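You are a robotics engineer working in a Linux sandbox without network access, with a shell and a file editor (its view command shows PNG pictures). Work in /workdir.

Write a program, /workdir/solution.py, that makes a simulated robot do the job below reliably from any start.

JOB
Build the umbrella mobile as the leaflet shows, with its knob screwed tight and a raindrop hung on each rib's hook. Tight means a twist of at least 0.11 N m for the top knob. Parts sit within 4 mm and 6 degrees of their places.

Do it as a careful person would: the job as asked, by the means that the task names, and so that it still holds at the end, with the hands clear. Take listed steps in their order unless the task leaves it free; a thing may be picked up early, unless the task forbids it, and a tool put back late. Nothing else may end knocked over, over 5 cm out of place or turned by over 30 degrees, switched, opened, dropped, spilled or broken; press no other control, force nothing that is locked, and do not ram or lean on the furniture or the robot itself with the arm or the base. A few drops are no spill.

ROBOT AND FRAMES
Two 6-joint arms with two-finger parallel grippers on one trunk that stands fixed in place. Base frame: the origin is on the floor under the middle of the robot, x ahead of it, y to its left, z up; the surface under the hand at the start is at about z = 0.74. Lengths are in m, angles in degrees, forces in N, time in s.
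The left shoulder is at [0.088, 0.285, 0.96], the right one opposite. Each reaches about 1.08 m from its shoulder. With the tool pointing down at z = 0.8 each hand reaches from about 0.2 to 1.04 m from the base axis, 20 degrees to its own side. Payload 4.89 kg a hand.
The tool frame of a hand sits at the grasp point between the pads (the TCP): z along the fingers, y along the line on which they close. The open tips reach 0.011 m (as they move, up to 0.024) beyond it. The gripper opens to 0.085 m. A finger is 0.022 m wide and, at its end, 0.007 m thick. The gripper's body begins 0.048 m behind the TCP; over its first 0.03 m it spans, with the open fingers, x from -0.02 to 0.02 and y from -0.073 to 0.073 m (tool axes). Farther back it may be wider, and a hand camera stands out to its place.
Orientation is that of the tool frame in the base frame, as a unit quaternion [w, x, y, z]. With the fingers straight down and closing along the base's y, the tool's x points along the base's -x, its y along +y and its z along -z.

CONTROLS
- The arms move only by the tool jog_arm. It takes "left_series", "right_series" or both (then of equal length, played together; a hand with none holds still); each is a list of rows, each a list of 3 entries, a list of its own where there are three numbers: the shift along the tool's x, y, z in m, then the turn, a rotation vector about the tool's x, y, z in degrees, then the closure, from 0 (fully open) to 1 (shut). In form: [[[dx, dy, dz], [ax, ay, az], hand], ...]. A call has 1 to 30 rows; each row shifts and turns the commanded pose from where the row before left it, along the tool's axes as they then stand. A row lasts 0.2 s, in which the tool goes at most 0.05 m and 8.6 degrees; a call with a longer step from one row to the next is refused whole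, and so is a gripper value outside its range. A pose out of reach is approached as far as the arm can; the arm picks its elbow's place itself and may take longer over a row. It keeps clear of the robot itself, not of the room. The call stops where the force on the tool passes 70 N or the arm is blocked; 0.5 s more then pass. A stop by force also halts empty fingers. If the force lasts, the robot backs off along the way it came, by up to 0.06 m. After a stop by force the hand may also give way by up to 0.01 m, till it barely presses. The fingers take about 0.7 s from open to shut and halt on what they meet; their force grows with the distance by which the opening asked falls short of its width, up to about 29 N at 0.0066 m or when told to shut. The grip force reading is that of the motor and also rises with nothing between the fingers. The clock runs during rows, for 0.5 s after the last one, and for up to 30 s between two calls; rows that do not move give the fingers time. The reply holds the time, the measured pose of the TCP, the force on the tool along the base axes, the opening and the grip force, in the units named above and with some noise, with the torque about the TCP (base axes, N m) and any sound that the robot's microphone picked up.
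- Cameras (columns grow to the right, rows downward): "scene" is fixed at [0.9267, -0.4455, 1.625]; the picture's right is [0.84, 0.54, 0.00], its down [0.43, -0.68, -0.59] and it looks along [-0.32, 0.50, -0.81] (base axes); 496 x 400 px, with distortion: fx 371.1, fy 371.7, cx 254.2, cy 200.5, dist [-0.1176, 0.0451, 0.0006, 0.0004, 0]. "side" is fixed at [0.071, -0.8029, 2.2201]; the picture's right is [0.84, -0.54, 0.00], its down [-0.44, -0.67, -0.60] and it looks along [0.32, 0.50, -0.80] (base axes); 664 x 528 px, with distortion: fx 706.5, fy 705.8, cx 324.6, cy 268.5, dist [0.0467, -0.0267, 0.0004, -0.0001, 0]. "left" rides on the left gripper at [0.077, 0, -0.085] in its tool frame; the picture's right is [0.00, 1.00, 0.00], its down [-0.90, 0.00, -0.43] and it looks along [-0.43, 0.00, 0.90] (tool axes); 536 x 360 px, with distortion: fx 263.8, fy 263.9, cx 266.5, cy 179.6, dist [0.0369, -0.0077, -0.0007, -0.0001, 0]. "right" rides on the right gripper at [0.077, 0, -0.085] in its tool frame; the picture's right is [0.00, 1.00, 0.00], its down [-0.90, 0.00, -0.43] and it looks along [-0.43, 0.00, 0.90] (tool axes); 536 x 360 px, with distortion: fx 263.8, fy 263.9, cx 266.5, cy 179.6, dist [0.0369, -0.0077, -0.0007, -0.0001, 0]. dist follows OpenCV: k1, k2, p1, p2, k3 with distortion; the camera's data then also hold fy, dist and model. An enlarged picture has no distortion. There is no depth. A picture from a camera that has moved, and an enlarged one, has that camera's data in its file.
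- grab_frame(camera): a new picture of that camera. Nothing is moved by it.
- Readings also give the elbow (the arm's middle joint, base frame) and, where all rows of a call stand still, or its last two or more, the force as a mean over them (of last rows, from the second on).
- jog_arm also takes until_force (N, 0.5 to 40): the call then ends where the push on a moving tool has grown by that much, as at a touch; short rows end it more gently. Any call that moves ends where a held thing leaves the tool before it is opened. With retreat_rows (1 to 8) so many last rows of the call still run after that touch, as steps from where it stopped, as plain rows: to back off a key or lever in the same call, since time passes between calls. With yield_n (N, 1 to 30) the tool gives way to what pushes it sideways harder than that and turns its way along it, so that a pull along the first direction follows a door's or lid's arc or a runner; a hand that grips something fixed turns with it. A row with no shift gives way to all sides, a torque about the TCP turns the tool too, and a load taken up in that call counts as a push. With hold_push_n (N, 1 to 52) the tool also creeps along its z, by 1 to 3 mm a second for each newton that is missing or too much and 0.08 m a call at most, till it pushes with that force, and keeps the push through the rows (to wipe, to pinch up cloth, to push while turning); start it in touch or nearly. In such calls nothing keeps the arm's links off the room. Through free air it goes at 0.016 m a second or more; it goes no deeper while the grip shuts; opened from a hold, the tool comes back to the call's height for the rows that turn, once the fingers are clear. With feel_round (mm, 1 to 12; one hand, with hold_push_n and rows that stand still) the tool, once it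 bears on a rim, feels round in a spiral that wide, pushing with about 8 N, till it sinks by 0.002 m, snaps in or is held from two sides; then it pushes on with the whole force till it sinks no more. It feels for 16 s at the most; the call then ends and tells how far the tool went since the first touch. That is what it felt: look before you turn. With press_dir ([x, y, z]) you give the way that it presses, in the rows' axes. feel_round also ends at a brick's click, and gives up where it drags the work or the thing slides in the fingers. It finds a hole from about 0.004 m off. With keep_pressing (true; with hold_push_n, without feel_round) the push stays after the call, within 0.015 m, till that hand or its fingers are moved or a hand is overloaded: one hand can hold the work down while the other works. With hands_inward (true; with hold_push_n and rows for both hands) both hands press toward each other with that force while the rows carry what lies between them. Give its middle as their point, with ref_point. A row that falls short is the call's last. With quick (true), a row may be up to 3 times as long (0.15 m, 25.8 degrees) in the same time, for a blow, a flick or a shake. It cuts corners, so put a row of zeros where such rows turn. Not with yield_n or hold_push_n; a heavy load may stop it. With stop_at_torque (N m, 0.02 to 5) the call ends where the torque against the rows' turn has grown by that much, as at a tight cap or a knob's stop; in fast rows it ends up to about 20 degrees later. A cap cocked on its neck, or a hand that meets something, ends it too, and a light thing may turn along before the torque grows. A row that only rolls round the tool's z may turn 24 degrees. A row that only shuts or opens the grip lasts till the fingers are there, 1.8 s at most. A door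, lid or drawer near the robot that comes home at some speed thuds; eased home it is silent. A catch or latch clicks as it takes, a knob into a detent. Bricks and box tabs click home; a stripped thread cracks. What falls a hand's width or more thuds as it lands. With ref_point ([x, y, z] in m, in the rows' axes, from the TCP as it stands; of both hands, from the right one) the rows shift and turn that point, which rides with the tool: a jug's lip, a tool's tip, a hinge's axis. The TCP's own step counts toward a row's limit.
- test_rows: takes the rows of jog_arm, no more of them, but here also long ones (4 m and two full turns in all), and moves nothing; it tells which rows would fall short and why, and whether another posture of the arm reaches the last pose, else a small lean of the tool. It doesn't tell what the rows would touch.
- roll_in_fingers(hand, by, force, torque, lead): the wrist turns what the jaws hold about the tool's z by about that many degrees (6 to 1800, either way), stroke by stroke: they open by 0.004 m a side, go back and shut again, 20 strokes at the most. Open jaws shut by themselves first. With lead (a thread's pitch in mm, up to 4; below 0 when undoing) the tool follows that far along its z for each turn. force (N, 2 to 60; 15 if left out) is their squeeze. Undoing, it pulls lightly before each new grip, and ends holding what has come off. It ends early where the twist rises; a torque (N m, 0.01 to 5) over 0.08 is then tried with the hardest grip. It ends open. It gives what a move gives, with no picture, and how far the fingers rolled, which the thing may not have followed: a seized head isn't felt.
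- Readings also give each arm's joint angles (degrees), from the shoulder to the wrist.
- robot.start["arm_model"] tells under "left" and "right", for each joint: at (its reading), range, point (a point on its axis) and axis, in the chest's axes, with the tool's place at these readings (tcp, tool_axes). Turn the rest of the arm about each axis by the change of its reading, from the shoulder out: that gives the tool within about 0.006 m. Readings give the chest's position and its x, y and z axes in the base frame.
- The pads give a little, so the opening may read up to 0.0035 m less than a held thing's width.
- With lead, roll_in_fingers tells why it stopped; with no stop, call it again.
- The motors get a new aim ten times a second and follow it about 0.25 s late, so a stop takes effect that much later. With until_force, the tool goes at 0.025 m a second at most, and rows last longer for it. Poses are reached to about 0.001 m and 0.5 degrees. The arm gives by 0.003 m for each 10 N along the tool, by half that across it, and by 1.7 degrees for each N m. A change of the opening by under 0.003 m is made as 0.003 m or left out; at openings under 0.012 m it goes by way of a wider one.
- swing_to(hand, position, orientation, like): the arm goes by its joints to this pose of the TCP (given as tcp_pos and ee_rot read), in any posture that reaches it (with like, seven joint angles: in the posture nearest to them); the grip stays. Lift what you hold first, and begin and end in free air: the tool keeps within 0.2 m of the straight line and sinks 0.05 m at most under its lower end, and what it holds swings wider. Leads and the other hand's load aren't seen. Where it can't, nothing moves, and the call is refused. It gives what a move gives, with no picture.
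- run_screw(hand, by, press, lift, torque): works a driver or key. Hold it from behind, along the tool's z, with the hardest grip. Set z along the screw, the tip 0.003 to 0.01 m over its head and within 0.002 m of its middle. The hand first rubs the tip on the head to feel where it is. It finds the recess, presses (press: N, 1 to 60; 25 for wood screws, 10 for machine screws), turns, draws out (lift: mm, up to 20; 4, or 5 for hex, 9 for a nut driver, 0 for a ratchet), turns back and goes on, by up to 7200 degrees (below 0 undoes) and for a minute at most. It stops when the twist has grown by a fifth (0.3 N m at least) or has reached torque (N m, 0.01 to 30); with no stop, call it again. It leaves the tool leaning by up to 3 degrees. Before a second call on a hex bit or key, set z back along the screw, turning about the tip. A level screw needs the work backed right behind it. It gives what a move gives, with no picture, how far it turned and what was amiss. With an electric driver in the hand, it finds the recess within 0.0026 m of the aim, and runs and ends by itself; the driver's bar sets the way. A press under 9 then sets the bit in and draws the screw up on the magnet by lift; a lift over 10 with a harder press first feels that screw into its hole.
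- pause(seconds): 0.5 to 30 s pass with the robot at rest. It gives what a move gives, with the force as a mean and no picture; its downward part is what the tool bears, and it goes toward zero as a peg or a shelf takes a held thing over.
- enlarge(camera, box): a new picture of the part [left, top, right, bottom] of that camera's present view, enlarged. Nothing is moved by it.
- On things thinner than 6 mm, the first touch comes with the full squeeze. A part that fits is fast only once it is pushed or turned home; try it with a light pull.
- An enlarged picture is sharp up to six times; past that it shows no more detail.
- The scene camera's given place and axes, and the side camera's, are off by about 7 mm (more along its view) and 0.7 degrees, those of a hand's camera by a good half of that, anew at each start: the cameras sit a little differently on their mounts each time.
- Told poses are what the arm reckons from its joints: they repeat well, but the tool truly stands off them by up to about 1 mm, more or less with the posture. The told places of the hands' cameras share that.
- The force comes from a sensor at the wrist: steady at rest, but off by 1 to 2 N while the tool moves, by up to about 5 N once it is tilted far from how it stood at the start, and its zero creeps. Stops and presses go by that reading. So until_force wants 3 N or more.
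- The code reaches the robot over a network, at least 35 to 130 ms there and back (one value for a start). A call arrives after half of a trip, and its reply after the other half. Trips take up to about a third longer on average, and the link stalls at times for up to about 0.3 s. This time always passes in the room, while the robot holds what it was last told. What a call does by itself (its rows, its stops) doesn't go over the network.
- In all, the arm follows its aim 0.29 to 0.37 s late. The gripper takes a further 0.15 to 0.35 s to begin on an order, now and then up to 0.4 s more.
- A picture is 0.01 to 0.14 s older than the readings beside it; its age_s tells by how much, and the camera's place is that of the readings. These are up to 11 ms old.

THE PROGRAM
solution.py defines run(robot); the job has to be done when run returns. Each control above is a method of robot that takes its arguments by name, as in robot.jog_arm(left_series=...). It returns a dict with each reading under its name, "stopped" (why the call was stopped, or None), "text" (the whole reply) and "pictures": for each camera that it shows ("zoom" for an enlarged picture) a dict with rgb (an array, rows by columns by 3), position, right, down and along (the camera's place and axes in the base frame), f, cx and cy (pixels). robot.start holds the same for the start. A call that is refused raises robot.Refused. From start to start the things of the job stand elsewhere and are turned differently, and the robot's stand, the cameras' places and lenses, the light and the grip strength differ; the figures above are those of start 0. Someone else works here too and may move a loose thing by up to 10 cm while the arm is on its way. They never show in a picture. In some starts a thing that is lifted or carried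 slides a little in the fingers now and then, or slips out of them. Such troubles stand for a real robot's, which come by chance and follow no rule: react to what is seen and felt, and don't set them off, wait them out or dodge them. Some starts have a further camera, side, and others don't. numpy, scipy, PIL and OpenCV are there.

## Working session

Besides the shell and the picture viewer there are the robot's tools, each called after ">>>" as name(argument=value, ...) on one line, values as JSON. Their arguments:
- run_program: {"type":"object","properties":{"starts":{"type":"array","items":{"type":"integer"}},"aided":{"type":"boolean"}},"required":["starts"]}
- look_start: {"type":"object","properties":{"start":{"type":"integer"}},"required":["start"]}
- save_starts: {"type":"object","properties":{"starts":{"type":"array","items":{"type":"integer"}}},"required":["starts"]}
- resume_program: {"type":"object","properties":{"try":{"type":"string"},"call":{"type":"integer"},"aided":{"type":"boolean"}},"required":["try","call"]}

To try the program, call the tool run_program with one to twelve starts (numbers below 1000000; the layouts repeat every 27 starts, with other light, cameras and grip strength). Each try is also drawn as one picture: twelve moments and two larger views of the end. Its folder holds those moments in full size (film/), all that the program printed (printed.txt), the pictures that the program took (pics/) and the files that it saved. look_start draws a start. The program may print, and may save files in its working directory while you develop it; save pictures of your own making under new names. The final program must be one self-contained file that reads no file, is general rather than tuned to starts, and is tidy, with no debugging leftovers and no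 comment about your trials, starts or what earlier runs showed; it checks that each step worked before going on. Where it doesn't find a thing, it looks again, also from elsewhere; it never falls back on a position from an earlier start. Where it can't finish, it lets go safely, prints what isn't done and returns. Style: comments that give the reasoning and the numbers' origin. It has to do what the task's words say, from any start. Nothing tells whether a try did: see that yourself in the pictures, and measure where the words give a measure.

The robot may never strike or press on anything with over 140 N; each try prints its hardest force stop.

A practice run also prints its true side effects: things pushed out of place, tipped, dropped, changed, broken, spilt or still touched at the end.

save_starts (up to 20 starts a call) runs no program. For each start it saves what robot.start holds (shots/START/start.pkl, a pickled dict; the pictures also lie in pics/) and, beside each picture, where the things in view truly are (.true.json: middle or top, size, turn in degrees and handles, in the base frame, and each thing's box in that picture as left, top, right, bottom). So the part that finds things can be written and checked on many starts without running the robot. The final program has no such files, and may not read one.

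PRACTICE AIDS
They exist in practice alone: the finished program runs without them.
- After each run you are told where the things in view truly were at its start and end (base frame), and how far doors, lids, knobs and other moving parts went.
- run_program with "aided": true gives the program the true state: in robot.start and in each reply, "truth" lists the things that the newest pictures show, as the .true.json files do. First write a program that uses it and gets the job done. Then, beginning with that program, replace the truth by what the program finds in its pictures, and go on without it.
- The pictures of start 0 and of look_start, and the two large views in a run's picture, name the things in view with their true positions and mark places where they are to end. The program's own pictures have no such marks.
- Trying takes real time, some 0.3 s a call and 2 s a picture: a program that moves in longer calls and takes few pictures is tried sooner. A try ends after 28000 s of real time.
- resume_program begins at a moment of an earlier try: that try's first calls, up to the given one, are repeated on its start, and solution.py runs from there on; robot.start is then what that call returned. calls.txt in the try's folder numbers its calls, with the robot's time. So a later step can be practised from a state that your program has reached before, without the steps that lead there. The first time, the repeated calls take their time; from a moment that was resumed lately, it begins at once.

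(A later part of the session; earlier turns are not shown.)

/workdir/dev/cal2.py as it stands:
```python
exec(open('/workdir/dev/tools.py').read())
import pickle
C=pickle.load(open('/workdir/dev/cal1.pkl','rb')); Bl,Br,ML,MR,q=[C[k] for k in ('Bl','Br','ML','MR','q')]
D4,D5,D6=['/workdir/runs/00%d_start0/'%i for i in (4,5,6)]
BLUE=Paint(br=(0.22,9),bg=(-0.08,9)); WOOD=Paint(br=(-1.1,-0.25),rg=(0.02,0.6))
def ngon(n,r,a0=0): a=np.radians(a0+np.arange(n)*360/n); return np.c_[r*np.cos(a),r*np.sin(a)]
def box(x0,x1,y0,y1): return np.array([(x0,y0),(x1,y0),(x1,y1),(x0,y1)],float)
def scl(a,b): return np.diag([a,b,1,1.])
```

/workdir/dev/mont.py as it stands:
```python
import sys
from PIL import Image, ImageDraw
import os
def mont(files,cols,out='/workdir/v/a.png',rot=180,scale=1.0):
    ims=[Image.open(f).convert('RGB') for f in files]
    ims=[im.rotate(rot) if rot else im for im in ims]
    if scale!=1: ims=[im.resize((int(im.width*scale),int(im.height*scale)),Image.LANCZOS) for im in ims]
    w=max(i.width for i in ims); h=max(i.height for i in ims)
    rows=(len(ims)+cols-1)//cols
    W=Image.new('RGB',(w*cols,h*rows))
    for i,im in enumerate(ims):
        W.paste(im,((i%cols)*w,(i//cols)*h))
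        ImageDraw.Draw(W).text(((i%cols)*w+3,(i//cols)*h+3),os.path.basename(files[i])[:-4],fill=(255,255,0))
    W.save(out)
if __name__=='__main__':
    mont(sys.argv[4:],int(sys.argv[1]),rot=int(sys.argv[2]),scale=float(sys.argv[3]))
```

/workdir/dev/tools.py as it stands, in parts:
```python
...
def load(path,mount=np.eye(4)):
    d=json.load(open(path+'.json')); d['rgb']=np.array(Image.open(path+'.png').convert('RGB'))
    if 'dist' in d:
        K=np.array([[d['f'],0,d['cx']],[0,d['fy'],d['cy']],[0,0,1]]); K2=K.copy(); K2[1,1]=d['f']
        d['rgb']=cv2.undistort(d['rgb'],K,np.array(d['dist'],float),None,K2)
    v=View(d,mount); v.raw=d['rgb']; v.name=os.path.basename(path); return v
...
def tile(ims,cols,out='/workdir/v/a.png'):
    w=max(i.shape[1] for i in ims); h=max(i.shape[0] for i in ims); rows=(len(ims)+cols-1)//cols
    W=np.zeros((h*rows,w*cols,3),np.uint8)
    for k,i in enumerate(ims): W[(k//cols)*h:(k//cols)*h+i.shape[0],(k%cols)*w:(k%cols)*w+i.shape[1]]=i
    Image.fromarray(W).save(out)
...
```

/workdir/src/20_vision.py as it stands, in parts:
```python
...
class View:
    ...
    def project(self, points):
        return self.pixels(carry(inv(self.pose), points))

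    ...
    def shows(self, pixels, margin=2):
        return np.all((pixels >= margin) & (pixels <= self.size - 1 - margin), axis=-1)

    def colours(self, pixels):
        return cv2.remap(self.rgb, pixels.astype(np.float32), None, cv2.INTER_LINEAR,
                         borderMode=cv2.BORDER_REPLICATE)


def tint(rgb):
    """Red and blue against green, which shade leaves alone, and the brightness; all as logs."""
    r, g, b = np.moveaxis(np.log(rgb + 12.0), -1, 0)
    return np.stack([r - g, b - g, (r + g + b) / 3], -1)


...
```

View /workdir/start0/pics/000_scene.png

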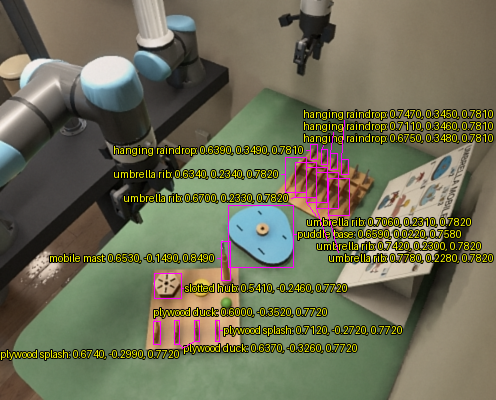

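View /workdir/start0/pics/000_side.png

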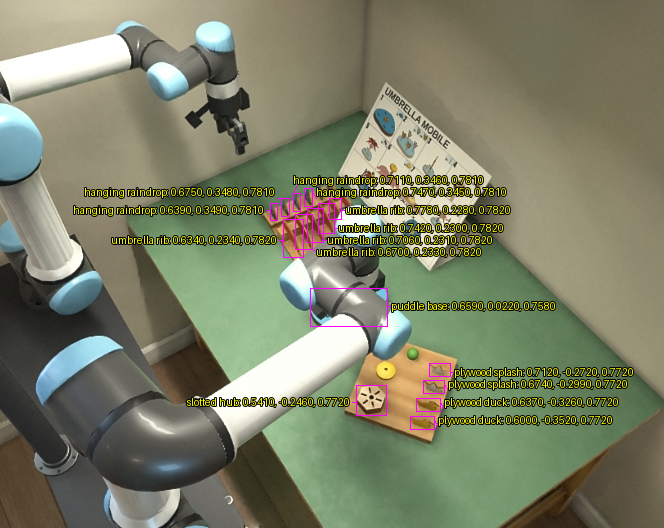

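```bash
cd /workdir && cat dev/cal1.py; cat dev/t.py; cat solution.py; ls runs/003_start0 runs/004_start0 runs/005_start0 runs/006_start0 runs/007_start1; ls shots/1 shots/1/pics
```

```text
exec(open('/workdir/dev/cal0.py').read().split("pickle.dump")[0].replace('print(','(lambda *a:0)('))
D4='/workdir/runs/004_start0/'; D6='/workdir/runs/006_start0/'
VV=[(h,v) for h in 'LR' for v in V[h] if v.name!='Rb2']+[('L',load(D4+n)) for n in ('b0','b2')]+[(h,load(D6+h+'d%d'%i)) for h in 'LR' for i in range(4)]
def poses2(x):
    out=[]
    for h,v in VV:
        k=0 if h=='L' else 10
        S=np.diag([1+x[20]/100]*3+[1])
        out.append(inv(v.told@nudge(x[k+4:k+10]))@B@nudge([*x[k:k+3],0,0,x[k+3]])@S)
    return out
y,sh=fit([(v,O) for h,v in VV],poses2,[10,10,10,3,6,6,15,1,1,1]*2+[3],reaches=(3,2,1,1,1),start=np.r_[x,0])
print(y[:20].reshape(2,10),y[20:],sh)
print(np.ptp(O.points,axis=0)*(1+y[20]/100)*1000)
res=[fit([(v,O)],lambda y:[T@nudge([*y[:3],0,0,y[3]])],[3,3,3,1],reaches=(2,1))[0] for (h,v),T in zip(VV,poses2(y))]
print(np.array(res)[:,:3].T.round(2))
Bl=B@nudge([*y[:3],0,0,y[3]]); Br=B@nudge([*y[10:13],0,0,y[13]])
ML=nudge(y[4:10]); MR=nudge(y[14:20])
pts=[]
for (h,v),T in zip(VV,poses2(y)):
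    at,n=normals_in_picture(v,T,O); off,sc=find_borders(v,at,n,BLUE,4)
    b=(at+off[:,None]*n)[sc>0.5]; v.pose=inv(T); pts.append(v.on_level(b,0)[:,:2]/MM*(1+y[20]/100))
pickle.dump(dict(Bl=Bl,Br=Br,ML=ML,MR=MR,q=np.concatenate(pts)),open('/workdir/dev/cal1.pkl','wb'))
print(place(Bl),yaw_of(Bl))
v=load(D6+'Ld3',ML); v2=load(D4+'b0',ML); v3=load(D4+'b1',ML)
tile([rect(v2,Bl,-100,110,-90,95,4.5),rect(v3,Bl@shift(z=0.014),-22,22,-22,22,19,grid=2,label=4)],2)
exec(open('/workdir/dev/cal2.py').read())
from scipy.optimize import least_squares
dz=shift(*(place(Br)-place(Bl)))
WOOD=Paint(br=(-1.2,-0.25),rg=(0.02,0.6))
TR=dz@upright([0.541,-0.246,0.76],-54)@shift(.052,.066)
VV=[load(D5+'Rt%d'%i,MR) for i in range(5)]+[load(D4+'t0',MR)]
O=flat_outline(box(-100,100,-106,106),np.eye(4),WOOD,spacing=3)
x,sh=fit([(v,O) for v in VV],lambda x:[inv(v.pose)@TR@nudge([*x[:3],0,0,x[3]])@scl(1+x[4]/200,1+x[5]/212) for v in VV],[5,5,3,3,9,9],reaches=(8,4,2,1,1)); print('tray',x,sh)
TR=TR@nudge([*x[:3],0,0,x[3]]); print(place(TR),yaw_of(TR))
for n,p in dict(hub=[.541,-.246],mast=[.653,-.149],d0=[.6,-.352],d1=[.637,-.326],s0=[.674,-.299],s1=[.712,-.272]).items(): print(n,carry(inv(TR)@dz,[*p,.76])/MM)
def turned(prof,n=32): return np.concatenate([np.c_[ngon(n,r),np.full(n,z)] for r,z in prof])
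VV+=[load(D4+'t6',MR),load(D4+'t7',MR)]
for name,paint,p0,prof in (('cap',Paint(bg=(-9,-0.6),rg=(-0.1,0.6)),[-45,19],[(22,0),(22,6.5),(14,9.7),(4,11)]),('knob',Paint(rg=(-9,-0.05),bg=(-9,-0.45)),[0,80],[(10,0),(12.5,4),(12.5,15),(10,20),(5,23)])):
    prof=np.array(prof,float); T=TR@shift(*(np.array(p0)*MM))
    for it in range(3):
        S=Silhouette(turned(prof),paint)
        x,sh=fit([(v,S) for v in VV],lambda x:[inv(v.pose)@T@nudge([*x[:2],0,0,0,0]) for v in VV],[5,5],reaches=(5,2,1)); T=T@nudge([*x,0,0,0,0])
        obs=[]
        for v in VV:
            Tc=inv(v.pose)@T; o=S.seen_from(place(inv(Tc))); at,n=normals_in_picture(v,Tc,o); sc=v.f*MM/Tc[2,3]; off,s=find_borders(v,at,n,paint,int(max(3,2*sc))); k=s>.3
            obs.append((v,Tc,(at+off[:,None]*n)[k],n[k],sc))
        def res(p):
            r=[(p-prof.ravel())*0.3]
            for v,Tc,b,n,sc in obs:
                u=v.pixels(carry(Tc,turned(p.reshape(-1,2))*MM)); r.append(((u@n.T).max(0)-np.sum(b*n,1))/sc)
            return np.concatenate(r)
        prof=least_squares(res,prof.ravel(),loss='cauchy',f_scale=.3).x.reshape(-1,2)
    print(name,place(inv(TR)@T)/MM,sh,prof.round(1).tolist())
RK=upright([0.634,0.234,0.748],-92)@shift(-.0335,.09)
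VV=[load(D5+'Lk%d'%i,ML) for i in range(5)]+[load(D4+'k0',ML)]
O=flat_outline(box(-112.5,112.5,-110,110),np.eye(4),WOOD,spacing=3)
x,sh=fit([(v,O) for v in VV],lambda x:[inv(v.pose)@RK@nudge([*x[:3],0,0,x[3]])@scl(1+x[4]/225,1+x[5]/220) for v in VV],[5,5,3,3,9,9],reaches=(8,4,2,1,1)); print('rack',x,sh)
RK=RK@nudge([*x[:3],0,0,x[3]]); print(place(RK),yaw_of(RK))
RED=Paint(rg=(0.66,9)); DROPP=Paint(br=(0.25,9))
RIB=[(8,0),(32,0),(36,-6),(46,-15),(60,-10),(74,-13),(84,-25),(115,-25),(116,-17.5),(113,-17.5),(110,-21),(88,-21),(86.5,-10.5),(82.5,-0.7),(76.5,7.8),(68,15.7),(58,22.1),(47.5,26.5),(35,29.2),(22,30),(8,30)]
DROP=[(-7,0),(7,0),(12,3.2),(15.7,8.5),(17,14.5),(16.6,19),(1.2,66),(-1.2,66),(-16.6,19),(-17,14.5),(-15.7,8.5),(-12,3.2)]
F=shift(y=-.002)@turn(x=90)
VV=[load(D5+'Lk%d'%i,ML) for i in (0,2,3)]+[load(D4+n,ML) for n in('k1','k2','k3','k4')]
ov=[]
for nm,pts,paint,p0 in (('rib',RIB,RED,[-28,-90,34]),('drop',DROP,DROPP,[-81.5,-90,0])):
  for i in (0,1,5):
    O=flat_outline(pts,F,paint,spacing=1); T=RK@nudge([*p0,0,0,0])@shift(y=.036*i)@turn(y=3 if nm=='rib' else 0)
    x,sh=fit([(v,O) for v in VV],lambda x:[inv(v.pose)@T@nudge(x) for v in VV],[3,3,3,2,3,2],reaches=(4,2,1,1)); print(nm,i,as_nudge(inv(RK)@T@nudge(x)),sh)
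    ov.append((T@nudge(x),O))
tile([overlay(VV[3],ov[:1],1.7),overlay(VV[4],ov[3:4],1.7)],2)
v=load('/workdir/runs/002_start0/pics/003_left',ML); v2=load('/workdir/runs/003_start0/pics/003_left',ML)
a,b=v.on_level([[535-83,359-265],[535-362,359-264]],0.742); print('leaflet foot',a,b)
for u,f in (([535-69,359-58],a),([535-368,359-58],b)):
    d=v.pose[:3,:3]@[*((np.array(u)-v.centre)/v.f),1]; e=unit(b-a); t=((f-place(v.pose))@e)/(d@e); print('top',place(v.pose)+t*d)
import cv2
import numpy as np
from scipy.spatial.transform import Rotation

MM = 0.001


# ---------------------------------------------------------------------------
# Frames. A pose is a 4 x 4 matrix in metres; angles are in degrees.
# ---------------------------------------------------------------------------

def shift(x=0.0, y=0.0, z=0.0):
    T = np.eye(4)
    T[:3, 3] = x, y, z
    return T


def turn(x=0.0, y=0.0, z=0.0):
    """A turn by the rotation vector (x, y, z)."""
    T = np.eye(4)
    T[:3, :3] = cv2.Rodrigues(np.radians([x, y, z]).astype(float))[0]
    return T


def nudge(v):
    """A small change of pose: three shifts in mm, then three turns in degrees."""
    return shift(*(np.asarray(v[:3]) * MM)) @ turn(*v[3:6])


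def as_nudge(T):
    return np.r_[T[:3, 3] / MM, Rotation.from_matrix(T[:3, :3]).as_rotvec(degrees=True)]


def inv(T):
    return np.linalg.inv(T)


def carry(T, points):
    return np.asarray(points, float) @ T[:3, :3].T + T[:3, 3]


def place(T):
    return T[:3, 3].copy()


def yaw_of(T):
    return np.degrees(np.arctan2(T[1, 0], T[0, 0]))


def bearing(v):
    return np.degrees(np.arctan2(v[1], v[0]))


def wrap(angle, period=360.0):
    return (angle + period / 2) % period - period / 2


def upright(p, yaw):
    return shift(*p) @ turn(z=yaw)


def unit(v):
    return v / np.maximum(np.linalg.norm(v, axis=-1, keepdims=True), 1e-12)
import json
from PIL import Image
DOWN=np.diag([-1.,1,-1,1])
CAM=shift(0.077,0,-0.085); CAM[:3,:3]=Rotation.from_matrix(np.array([[0,1,0],[-0.903,0,-0.43],[-0.43,0,0.903]]).T).as_matrix()
class Arm:
    def __init__(s,robot,name):
        s.r=robot; s.n=name; s.upd(robot.start); s.g=0.0
    def upd(s,r):
        s.last=r; q=r[s.n+'_ee_rot']; s.T=shift(*r[s.n+'_tcp_pos']); s.T[:3,:3]=Rotation.from_quat([*q[1:],q[0]]).as_matrix()
        s.F=np.array(r[s.n+'_force']); s.w=r[s.n+'_grip_width']; s.gf=r[s.n+'_finger_force']
    def jog(s,rows,**k):
        r=s.r.jog_arm(**{s.n+'_series':rows},**k); s.upd(r)
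        if r['stopped']: print('STOP',r['stopped'])
        return r
    def go(s,T,g=None,step=0.045,astep=8.0,rest=2,**k):
        if g is not None: s.g=g
        d=place(T)-place(s.T); R0=s.T[:3,:3]
        rv=Rotation.from_matrix(R0.T@T[:3,:3]).as_rotvec()
        n=max(1,int(np.ceil(np.linalg.norm(d)/step)),int(np.ceil(np.degrees(np.linalg.norm(rv))/astep)))
        rows=[[((R0@Rotation.from_rotvec(rv*i/n).as_matrix()).T@d/n).tolist(),np.degrees(rv/n).tolist(),s.g] for i in range(n)]+[[[0,0,0],[0,0,0],s.g]]*rest
        for i in range(0,len(rows),30): r=s.jog(rows[i:i+30],**k)
        return r
    def grip(s,g):
        s.g=g; return s.jog([[[0,0,0],[0,0,0],g]]*3)
    def look(s,P,dist,yaw,elev):
        T=turn(z=yaw)@turn(y=elev-64.5)@DOWN
        T[:3,3]=np.array(P)-(T@CAM)[:3,2]*dist-(T@CAM)[:3,3]
        return s.go(T)
    def zoom(s,P,half,name):
        d=carry(inv(s.T@CAM),P); u=np.array([266.5,179.6])+263.8*d[:2]/d[2]; h=half*263.8/d[2]
        b=[int(round(x)) for x in (u[0]-1.49*h,u[1]-h,u[0]+1.49*h,u[1]+h)]
        b=[max(0,b[0]),max(0,b[1]),min(536,b[2]),min(360,b[3])]
        pic=s.r.enlarge(camera=s.n,box=b)['pictures']['zoom']
        Image.fromarray(np.asarray(pic['rgb']).astype(np.uint8)).save(name+'.png')
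        json.dump({k:(np.asarray(v).tolist()) for k,v in pic.items() if k!='rgb'},open(name+'.json','w'))
def st(a,t=''): print(t,a.n,np.round(place(a.T),4),a.F,a.w,a.gf)
import time
def run(robot):
    t0=time.time()
    R=Arm(robot,'right')
    cmd=R.T.copy()
    def mv(T,step=0.045,astep=8,rest=0,n_p=3):
        nonlocal cmd
        R.T=cmd; R.go(T,step=step,astep=astep,rest=rest); cmd=T
        out=[as_nudge(inv(T)@R.T)]
        for i in range(n_p):
            R.upd(robot.pause(seconds=.5)); out.append(as_nudge(inv(T)@R.T))
        print(' | '.join(' '.join('%.2f'%x for x in o) for o in out), R.last['time'], round(time.time()-t0,1))
    T=upright([0.6,-0.1,1.05],60)@DOWN
    mv(T); T=shift(z=-0.05)@T; mv(T)
    for d in ([0.3,0,0],[0,0.3,0],[-1,0,0],[0,-2,0],[5,5,0]):
        T=T@nudge(d+[0,0,0]); mv(T,n_p=1)
    T=T@turn(y=1); mv(T,n_p=1)
    T=T@turn(z=-120); mv(T,astep=20)
    T=shift(z=0.03)@T; mv(T,step=0.005)
    for i in range(3): print(robot.enlarge(camera='right',box=[0,0,536,360])['text'], round(time.time()-t0,1))
    print(robot.test_rows(right_series=[[[0,0,-0.1],[0,0,300],0]]))
runs/003_start0:
calls.txt
film
film.png
p0.json
p0.png
p1.json
p1.png
p2.json
p2.png
p3.json
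p3.png
p4.json
p4.png
p5.json
p5.png
p6.json
p6.png
p7.json
p7.png
p8.json
p8.png
p9.json
p9.png
pics
printed.txt
solution.py

runs/004_start0:
b0.json
b0.png
b1.json
b1.png
b2.json
b2.png
calls.txt
film
film.png
k0.json
k0.png
k1.json
k1.png
k2.json
k2.png
k3.json
k3.png
k4.json
k4.png
pics
printed.txt
solution.py
t0.json
t0.png
t1.json
t1.png
t2.json
t2.png
t3.json
t3.png
t4.json
t4.png
t5.json
t5.png
t6.json
t6.png
t7.json
t7.png
t8.json
t8.png
t9.json
t9.png

runs/005_start0:
Lb0.json
Lb0.png
Lb1.json
Lb1.png
Lb2.json
Lb2.png
Lb3.json
Lb3.png
Lb4.json
Lb4.png
Lb5.json
Lb5.png
Lb7.json
Lb7.png
Lc0.json
Lc0.png
Lc3.json
Lc3.png
Lk0.json
Lk0.png
Lk1.json
Lk1.png
Lk2.json
Lk2.png
Lk3.json
Lk3.png
Lk4.json
Lk4.png
Rb0.json
Rb0.png
Rb1.json
Rb1.png
Rb2.json
Rb2.png
Rb3.json
Rb3.png
Rb4.json
Rb4.png
Rb5.json
Rb5.png
Rb7.json
Rb7.png
Rc0.json
Rc0.png
Rc3.json
Rc3.png
Rh0.json
Rh0.png
Rh1.json
Rh1.png
Rh2.json
Rh2.png
Rh3.json
Rh3.png
Rh4.json
Rh4.png
Rt0.json
Rt0.png
Rt1.json
Rt1.png
Rt2.json
Rt2.png
Rt3.json
Rt3.png
Rt4.json
Rt4.png
calls.txt
film
film.png
pics
printed.txt
solution.py

runs/006_start0:
Ld0.json
Ld0.png
Ld1.json
Ld1.png
Ld2.json
Ld2.png
Ld3.json
Ld3.png
Rd0.json
Rd0.png
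Rd1.json
Rd1.png
Rd2.json
Rd2.png
Rd3.json
Rd3.png
calls.txt
drop_own.json
drop_own.png
drop_side.json
drop_side.png
duck_edge.json
duck_edge.png
duck_hand.json
duck_hand.png
duck_hand2.json
duck_hand2.png
duck_own.json
duck_own.png
duck_side.json
duck_side.png
film
film.png
full.json
full.png
hub_own.json
hub_own.png
hub_side.json
hub_side.png
hub_under.json
hub_under.png
mast_foot.json
mast_foot.png
mast_own.json
mast_own.png
mast_side.json
mast_side.png
pics
printed.txt
rib_edge.json
rib_edge.png
rib_hand2.json
rib_hand2.png
rib_own.json
rib_own.png
rib_side.json
rib_side.png
solution.py
splash_own.json
splash_own.png
splash_side.json
splash_side.png

runs/007_start1:
calls.txt
film
film.png
pics
printed.txt
solution.py
shots/1:
pics
start.pkl

shots/1/pics:
000_left.json
000_left.png
000_left.true.json
000_right.json
000_right.png
000_right.true.json
000_scene.json
000_scene.png
000_scene.true.json
000_side.json
000_side.png
000_side.true.json
```

```bash
cd /workdir && python3 dev/mont.py 3 180 1.0 runs/003_start0/p{1,2,3,4,5,6,7,8,9}.png && cp v/a.png v/b.png && python3 dev/mont.py 3 180 1.0 runs/006_start0/{duck_own,duck_side,mast_own,mast_side,hub_own,hub_side,rib_own,rib_side,drop_own,drop_side,hub_under,mast_foot}.png
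```

```text
(no output)
```

View /workdir/v/b.png

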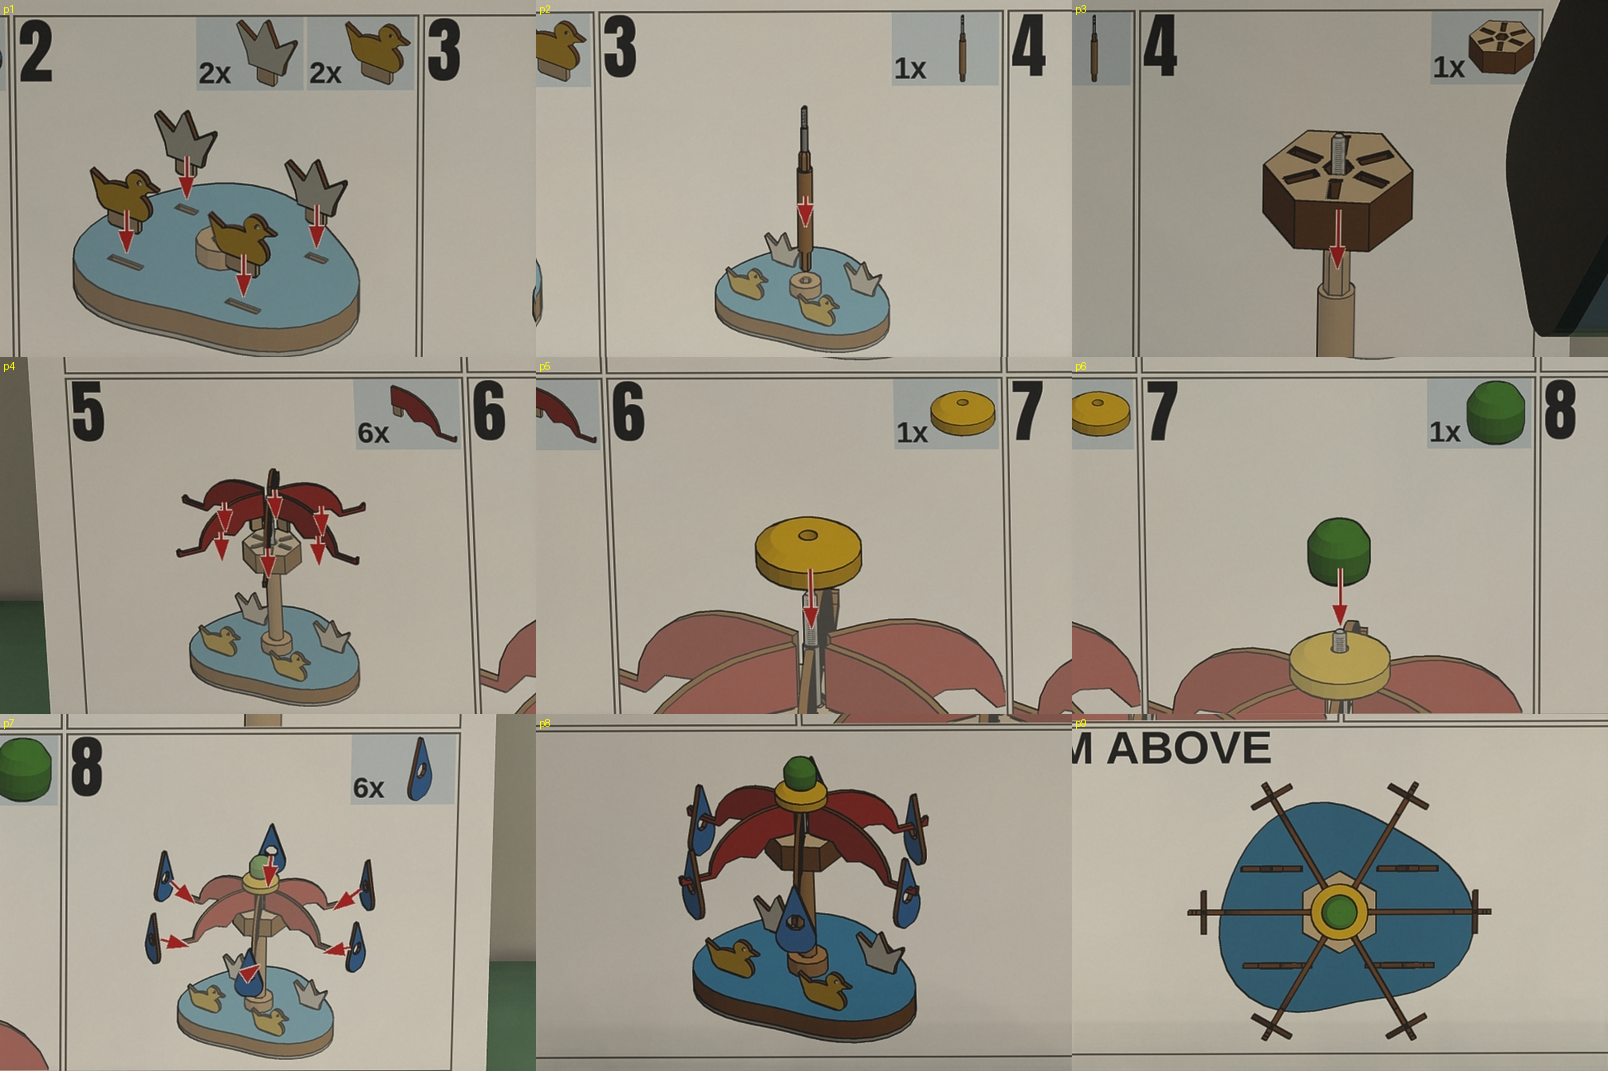

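View /workdir/v/a.png

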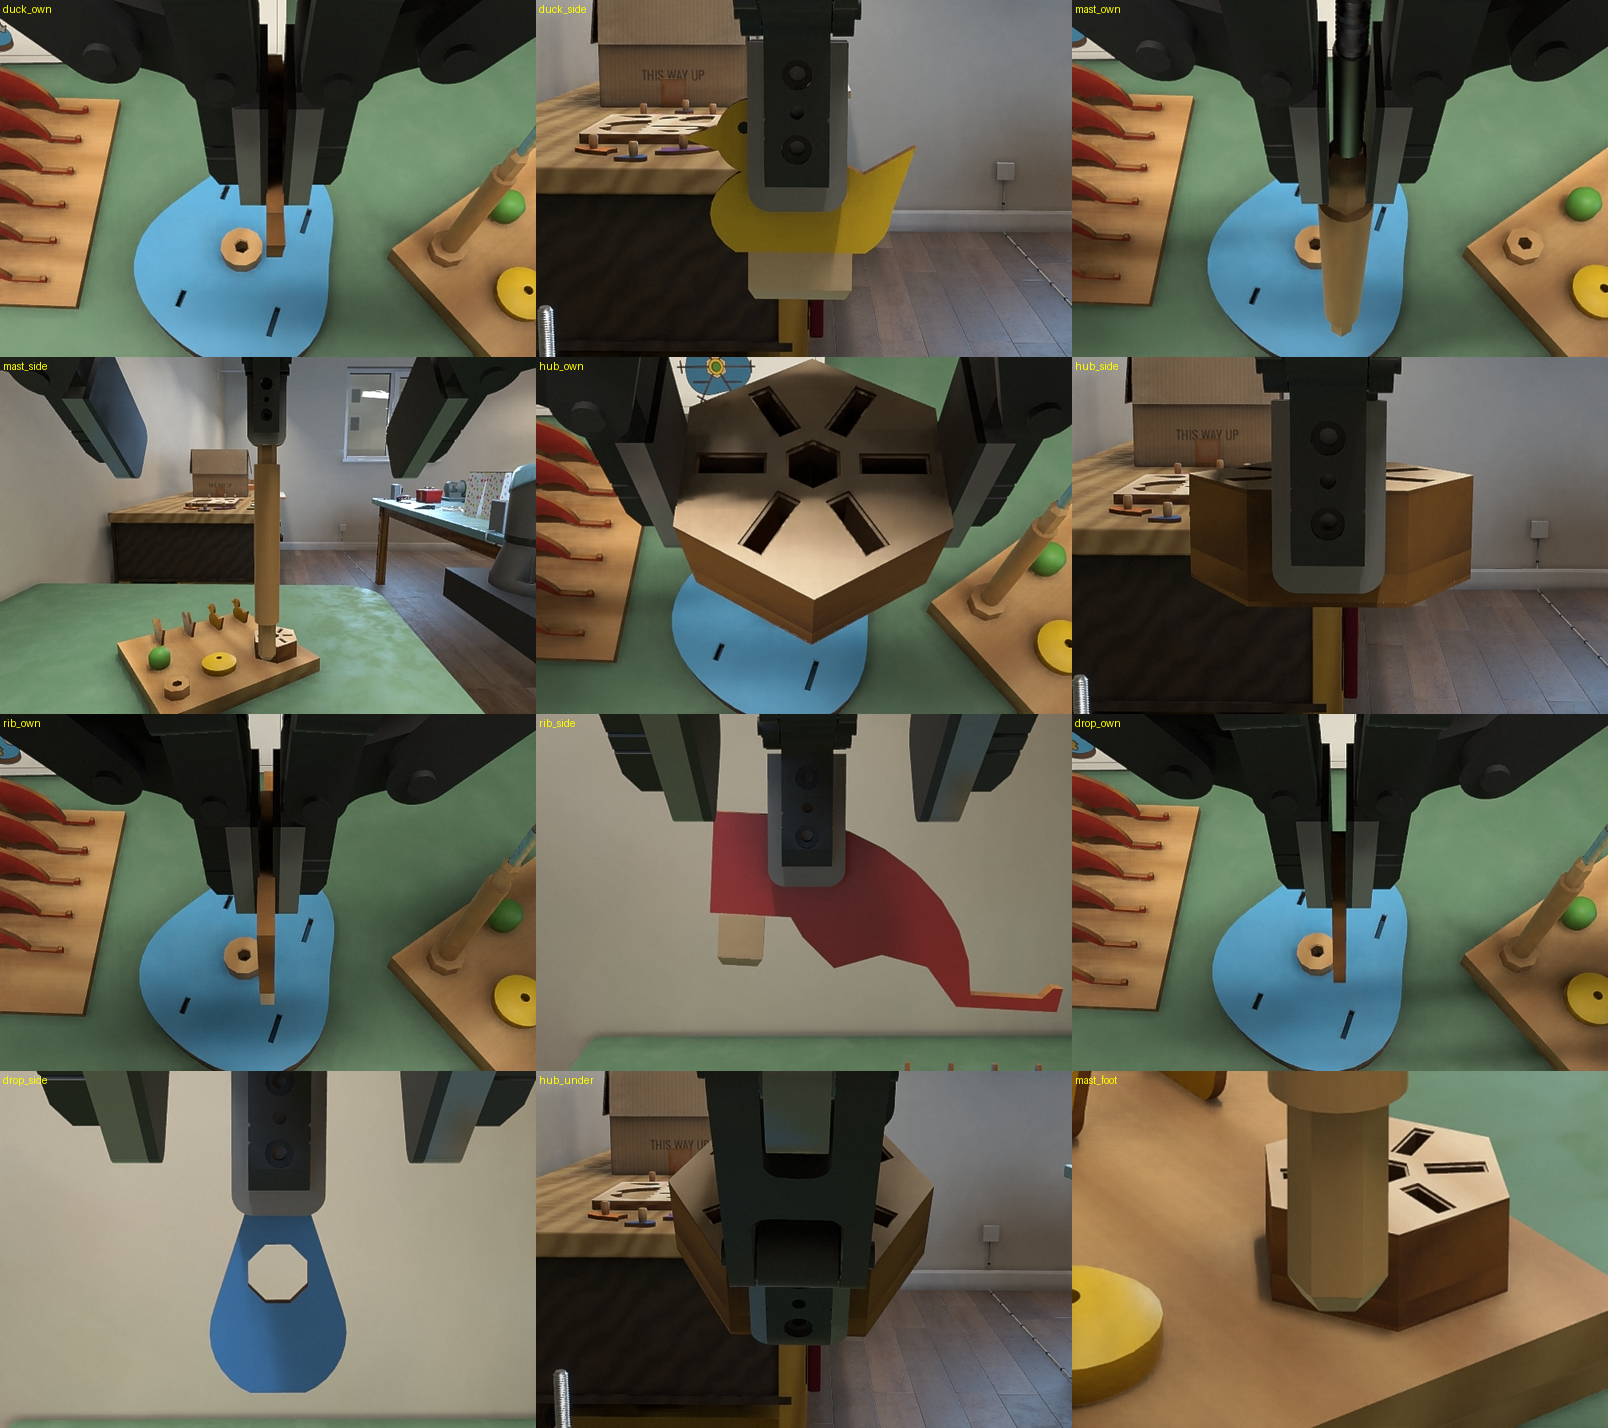

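```bash
cd /workdir && cat > dev/t.py <<'EOF'
exec(open('/workdir/dev/tools.py').read())
def med(v,P):
    u=v.project(np.array(P)); k=v.shows(u)
    if k.sum()<3: return np.full(3,np.nan)
    return np.median(tint(v.colours(u[k][None])[0]),0)
ims=[]
for s in range(14):
    tr={}
    for c in ('scene','left','right','side'):
        f=f'shots/{s}/pics/000_{c}.true.json'
        if os.path.exists(f):
            t=json.load(open(f))
            if s==0 and c=='scene': print(str(t)[:600])
    for c in ('left','right'):
        v=load(f'shots/{s}/pics/000_{c}'); ims.append(cv2.resize(v.raw[::-1,::-1],None,fx=.5,fy=.5,interpolation=cv2.INTER_AREA))
        t=tint(v.rgb); m=(t[...,0]<-0.1)&(t[...,1]<-0.05)&(t[...,1]>-0.45)&(t[...,2]>3.8)
        b=(t[...,1]-t[...,0]>0.3)&(t[...,2]>4.3)
        print(s,c,'table',np.median(t[m],0),'blue',np.median(t[b],0) if b.sum()>200 else '')
tile(ims,7)
EOF
python3 dev/t.py
```

```text
{'time_s': 0.0, 'things': [{'name': 'puddle base', 'centre': [0.659, 0.022, 0.758], 'size': [0.194, 0.163, 0.036], 'yaw': -18.0, 'tilt': 0, 'foot_top_z': [0.74, 0.776], 'box': [228, 205, 293, 267]}, {'name': 'plywood duck', 'centre': [0.6, -0.352, 0.772], 'size': [0.053, 0.004, 0.047], 'yaw': -54.0, 'tilt': 0, 'foot_top_z': [0.748, 0.795], 'box': [153, 321, 160, 344]}, {'name': 'plywood duck', 'centre': [0.637, -0.326, 0.772], 'size': [0.053, 0.004, 0.047], 'yaw': -54.0, 'tilt': 0, 'foot_top_z': [0.748, 0.795], 'box': [174, 320, 179, 344]}, {'name': 'plywood splash', 'centre': [0.674, -0.299, 
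0 left table [-0.21  -0.241  4.76 ] blue [-0.508  0.177  5.131]
0 right table [-0.212 -0.228  4.892] blue [-0.501  0.177  5.212]
1 left table [-0.229 -0.256  4.761] blue [-0.376  0.157  4.652]
1 right table [-0.222 -0.244  4.911] blue [-0.528  0.163  5.185]
2 left table [-0.25  -0.18   5.277] blue [-0.379  0.     5.448]
2 right table [-0.225 -0.192  5.187] blue [-0.389  0.     5.451]
3 left table [-0.247 -0.263  4.789] blue [-0.518  0.136  4.462]
3 right table [-0.198 -0.303  4.877] blue [-0.368  0.118  5.283]
4 left table [-0.235 -0.248  4.735] blue [-0.444  0.138  5.142]
4 right table [-0.207 -0.256  5.091] blue [-0.427  0.075  5.378]
5 left table [-0.248 -0.244  4.752] blue [-0.527  0.189  5.173]
5 right table [-0.231 -0.255  4.924] blue [-0.429  0.031  5.412]
6 left table [-0.192 -0.237  4.629] blue [-0.508  0.192  5.036]
6 right table [-0.195 -0.247  4.956] blue [-0.516  0.174  5.065]
7 left table [-0.204 -0.276  4.464] blue [-0.499  0.166  5.006]
7 right table [-0.207 -0.254  4.84 ] blue [-0.501  0.163  5.173]
8 left table [-0.183 -0.243  5.051] blue [-0.399  0.061  5.399]
8 right table [-0.194 -0.256  5.084] blue [-0.432  0.078  5.303]
9 left table [-0.235 -0.169  4.992] blue [-0.495  0.193  5.21 ]
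9 right table [-0.252 -0.196  4.938] blue [-0.477  0.139  5.302]
10 left table [-0.166 -0.3    4.926] blue [-0.367  0.065  5.369]
10 right table [-0.143 -0.257  5.078] blue [-0.38   0.098  5.389]
11 left table [-0.255 -0.281  4.695] blue [-0.488  0.147  5.104]
11 right table [-0.156 -0.322  4.835] blue [-0.433  0.115  5.165]
12 left table [-0.198 -0.261  4.801] blue [-0.486  0.141  5.151]
12 right table [-0.206 -0.288  5.01 ] blue [-0.518  0.159  5.217]
13 left table [-0.169 -0.276  4.891] blue [-0.441  0.115  5.29 ]
13 right table [-0.256 -0.206  4.934] blue [-0.51   0.162  5.229]
```

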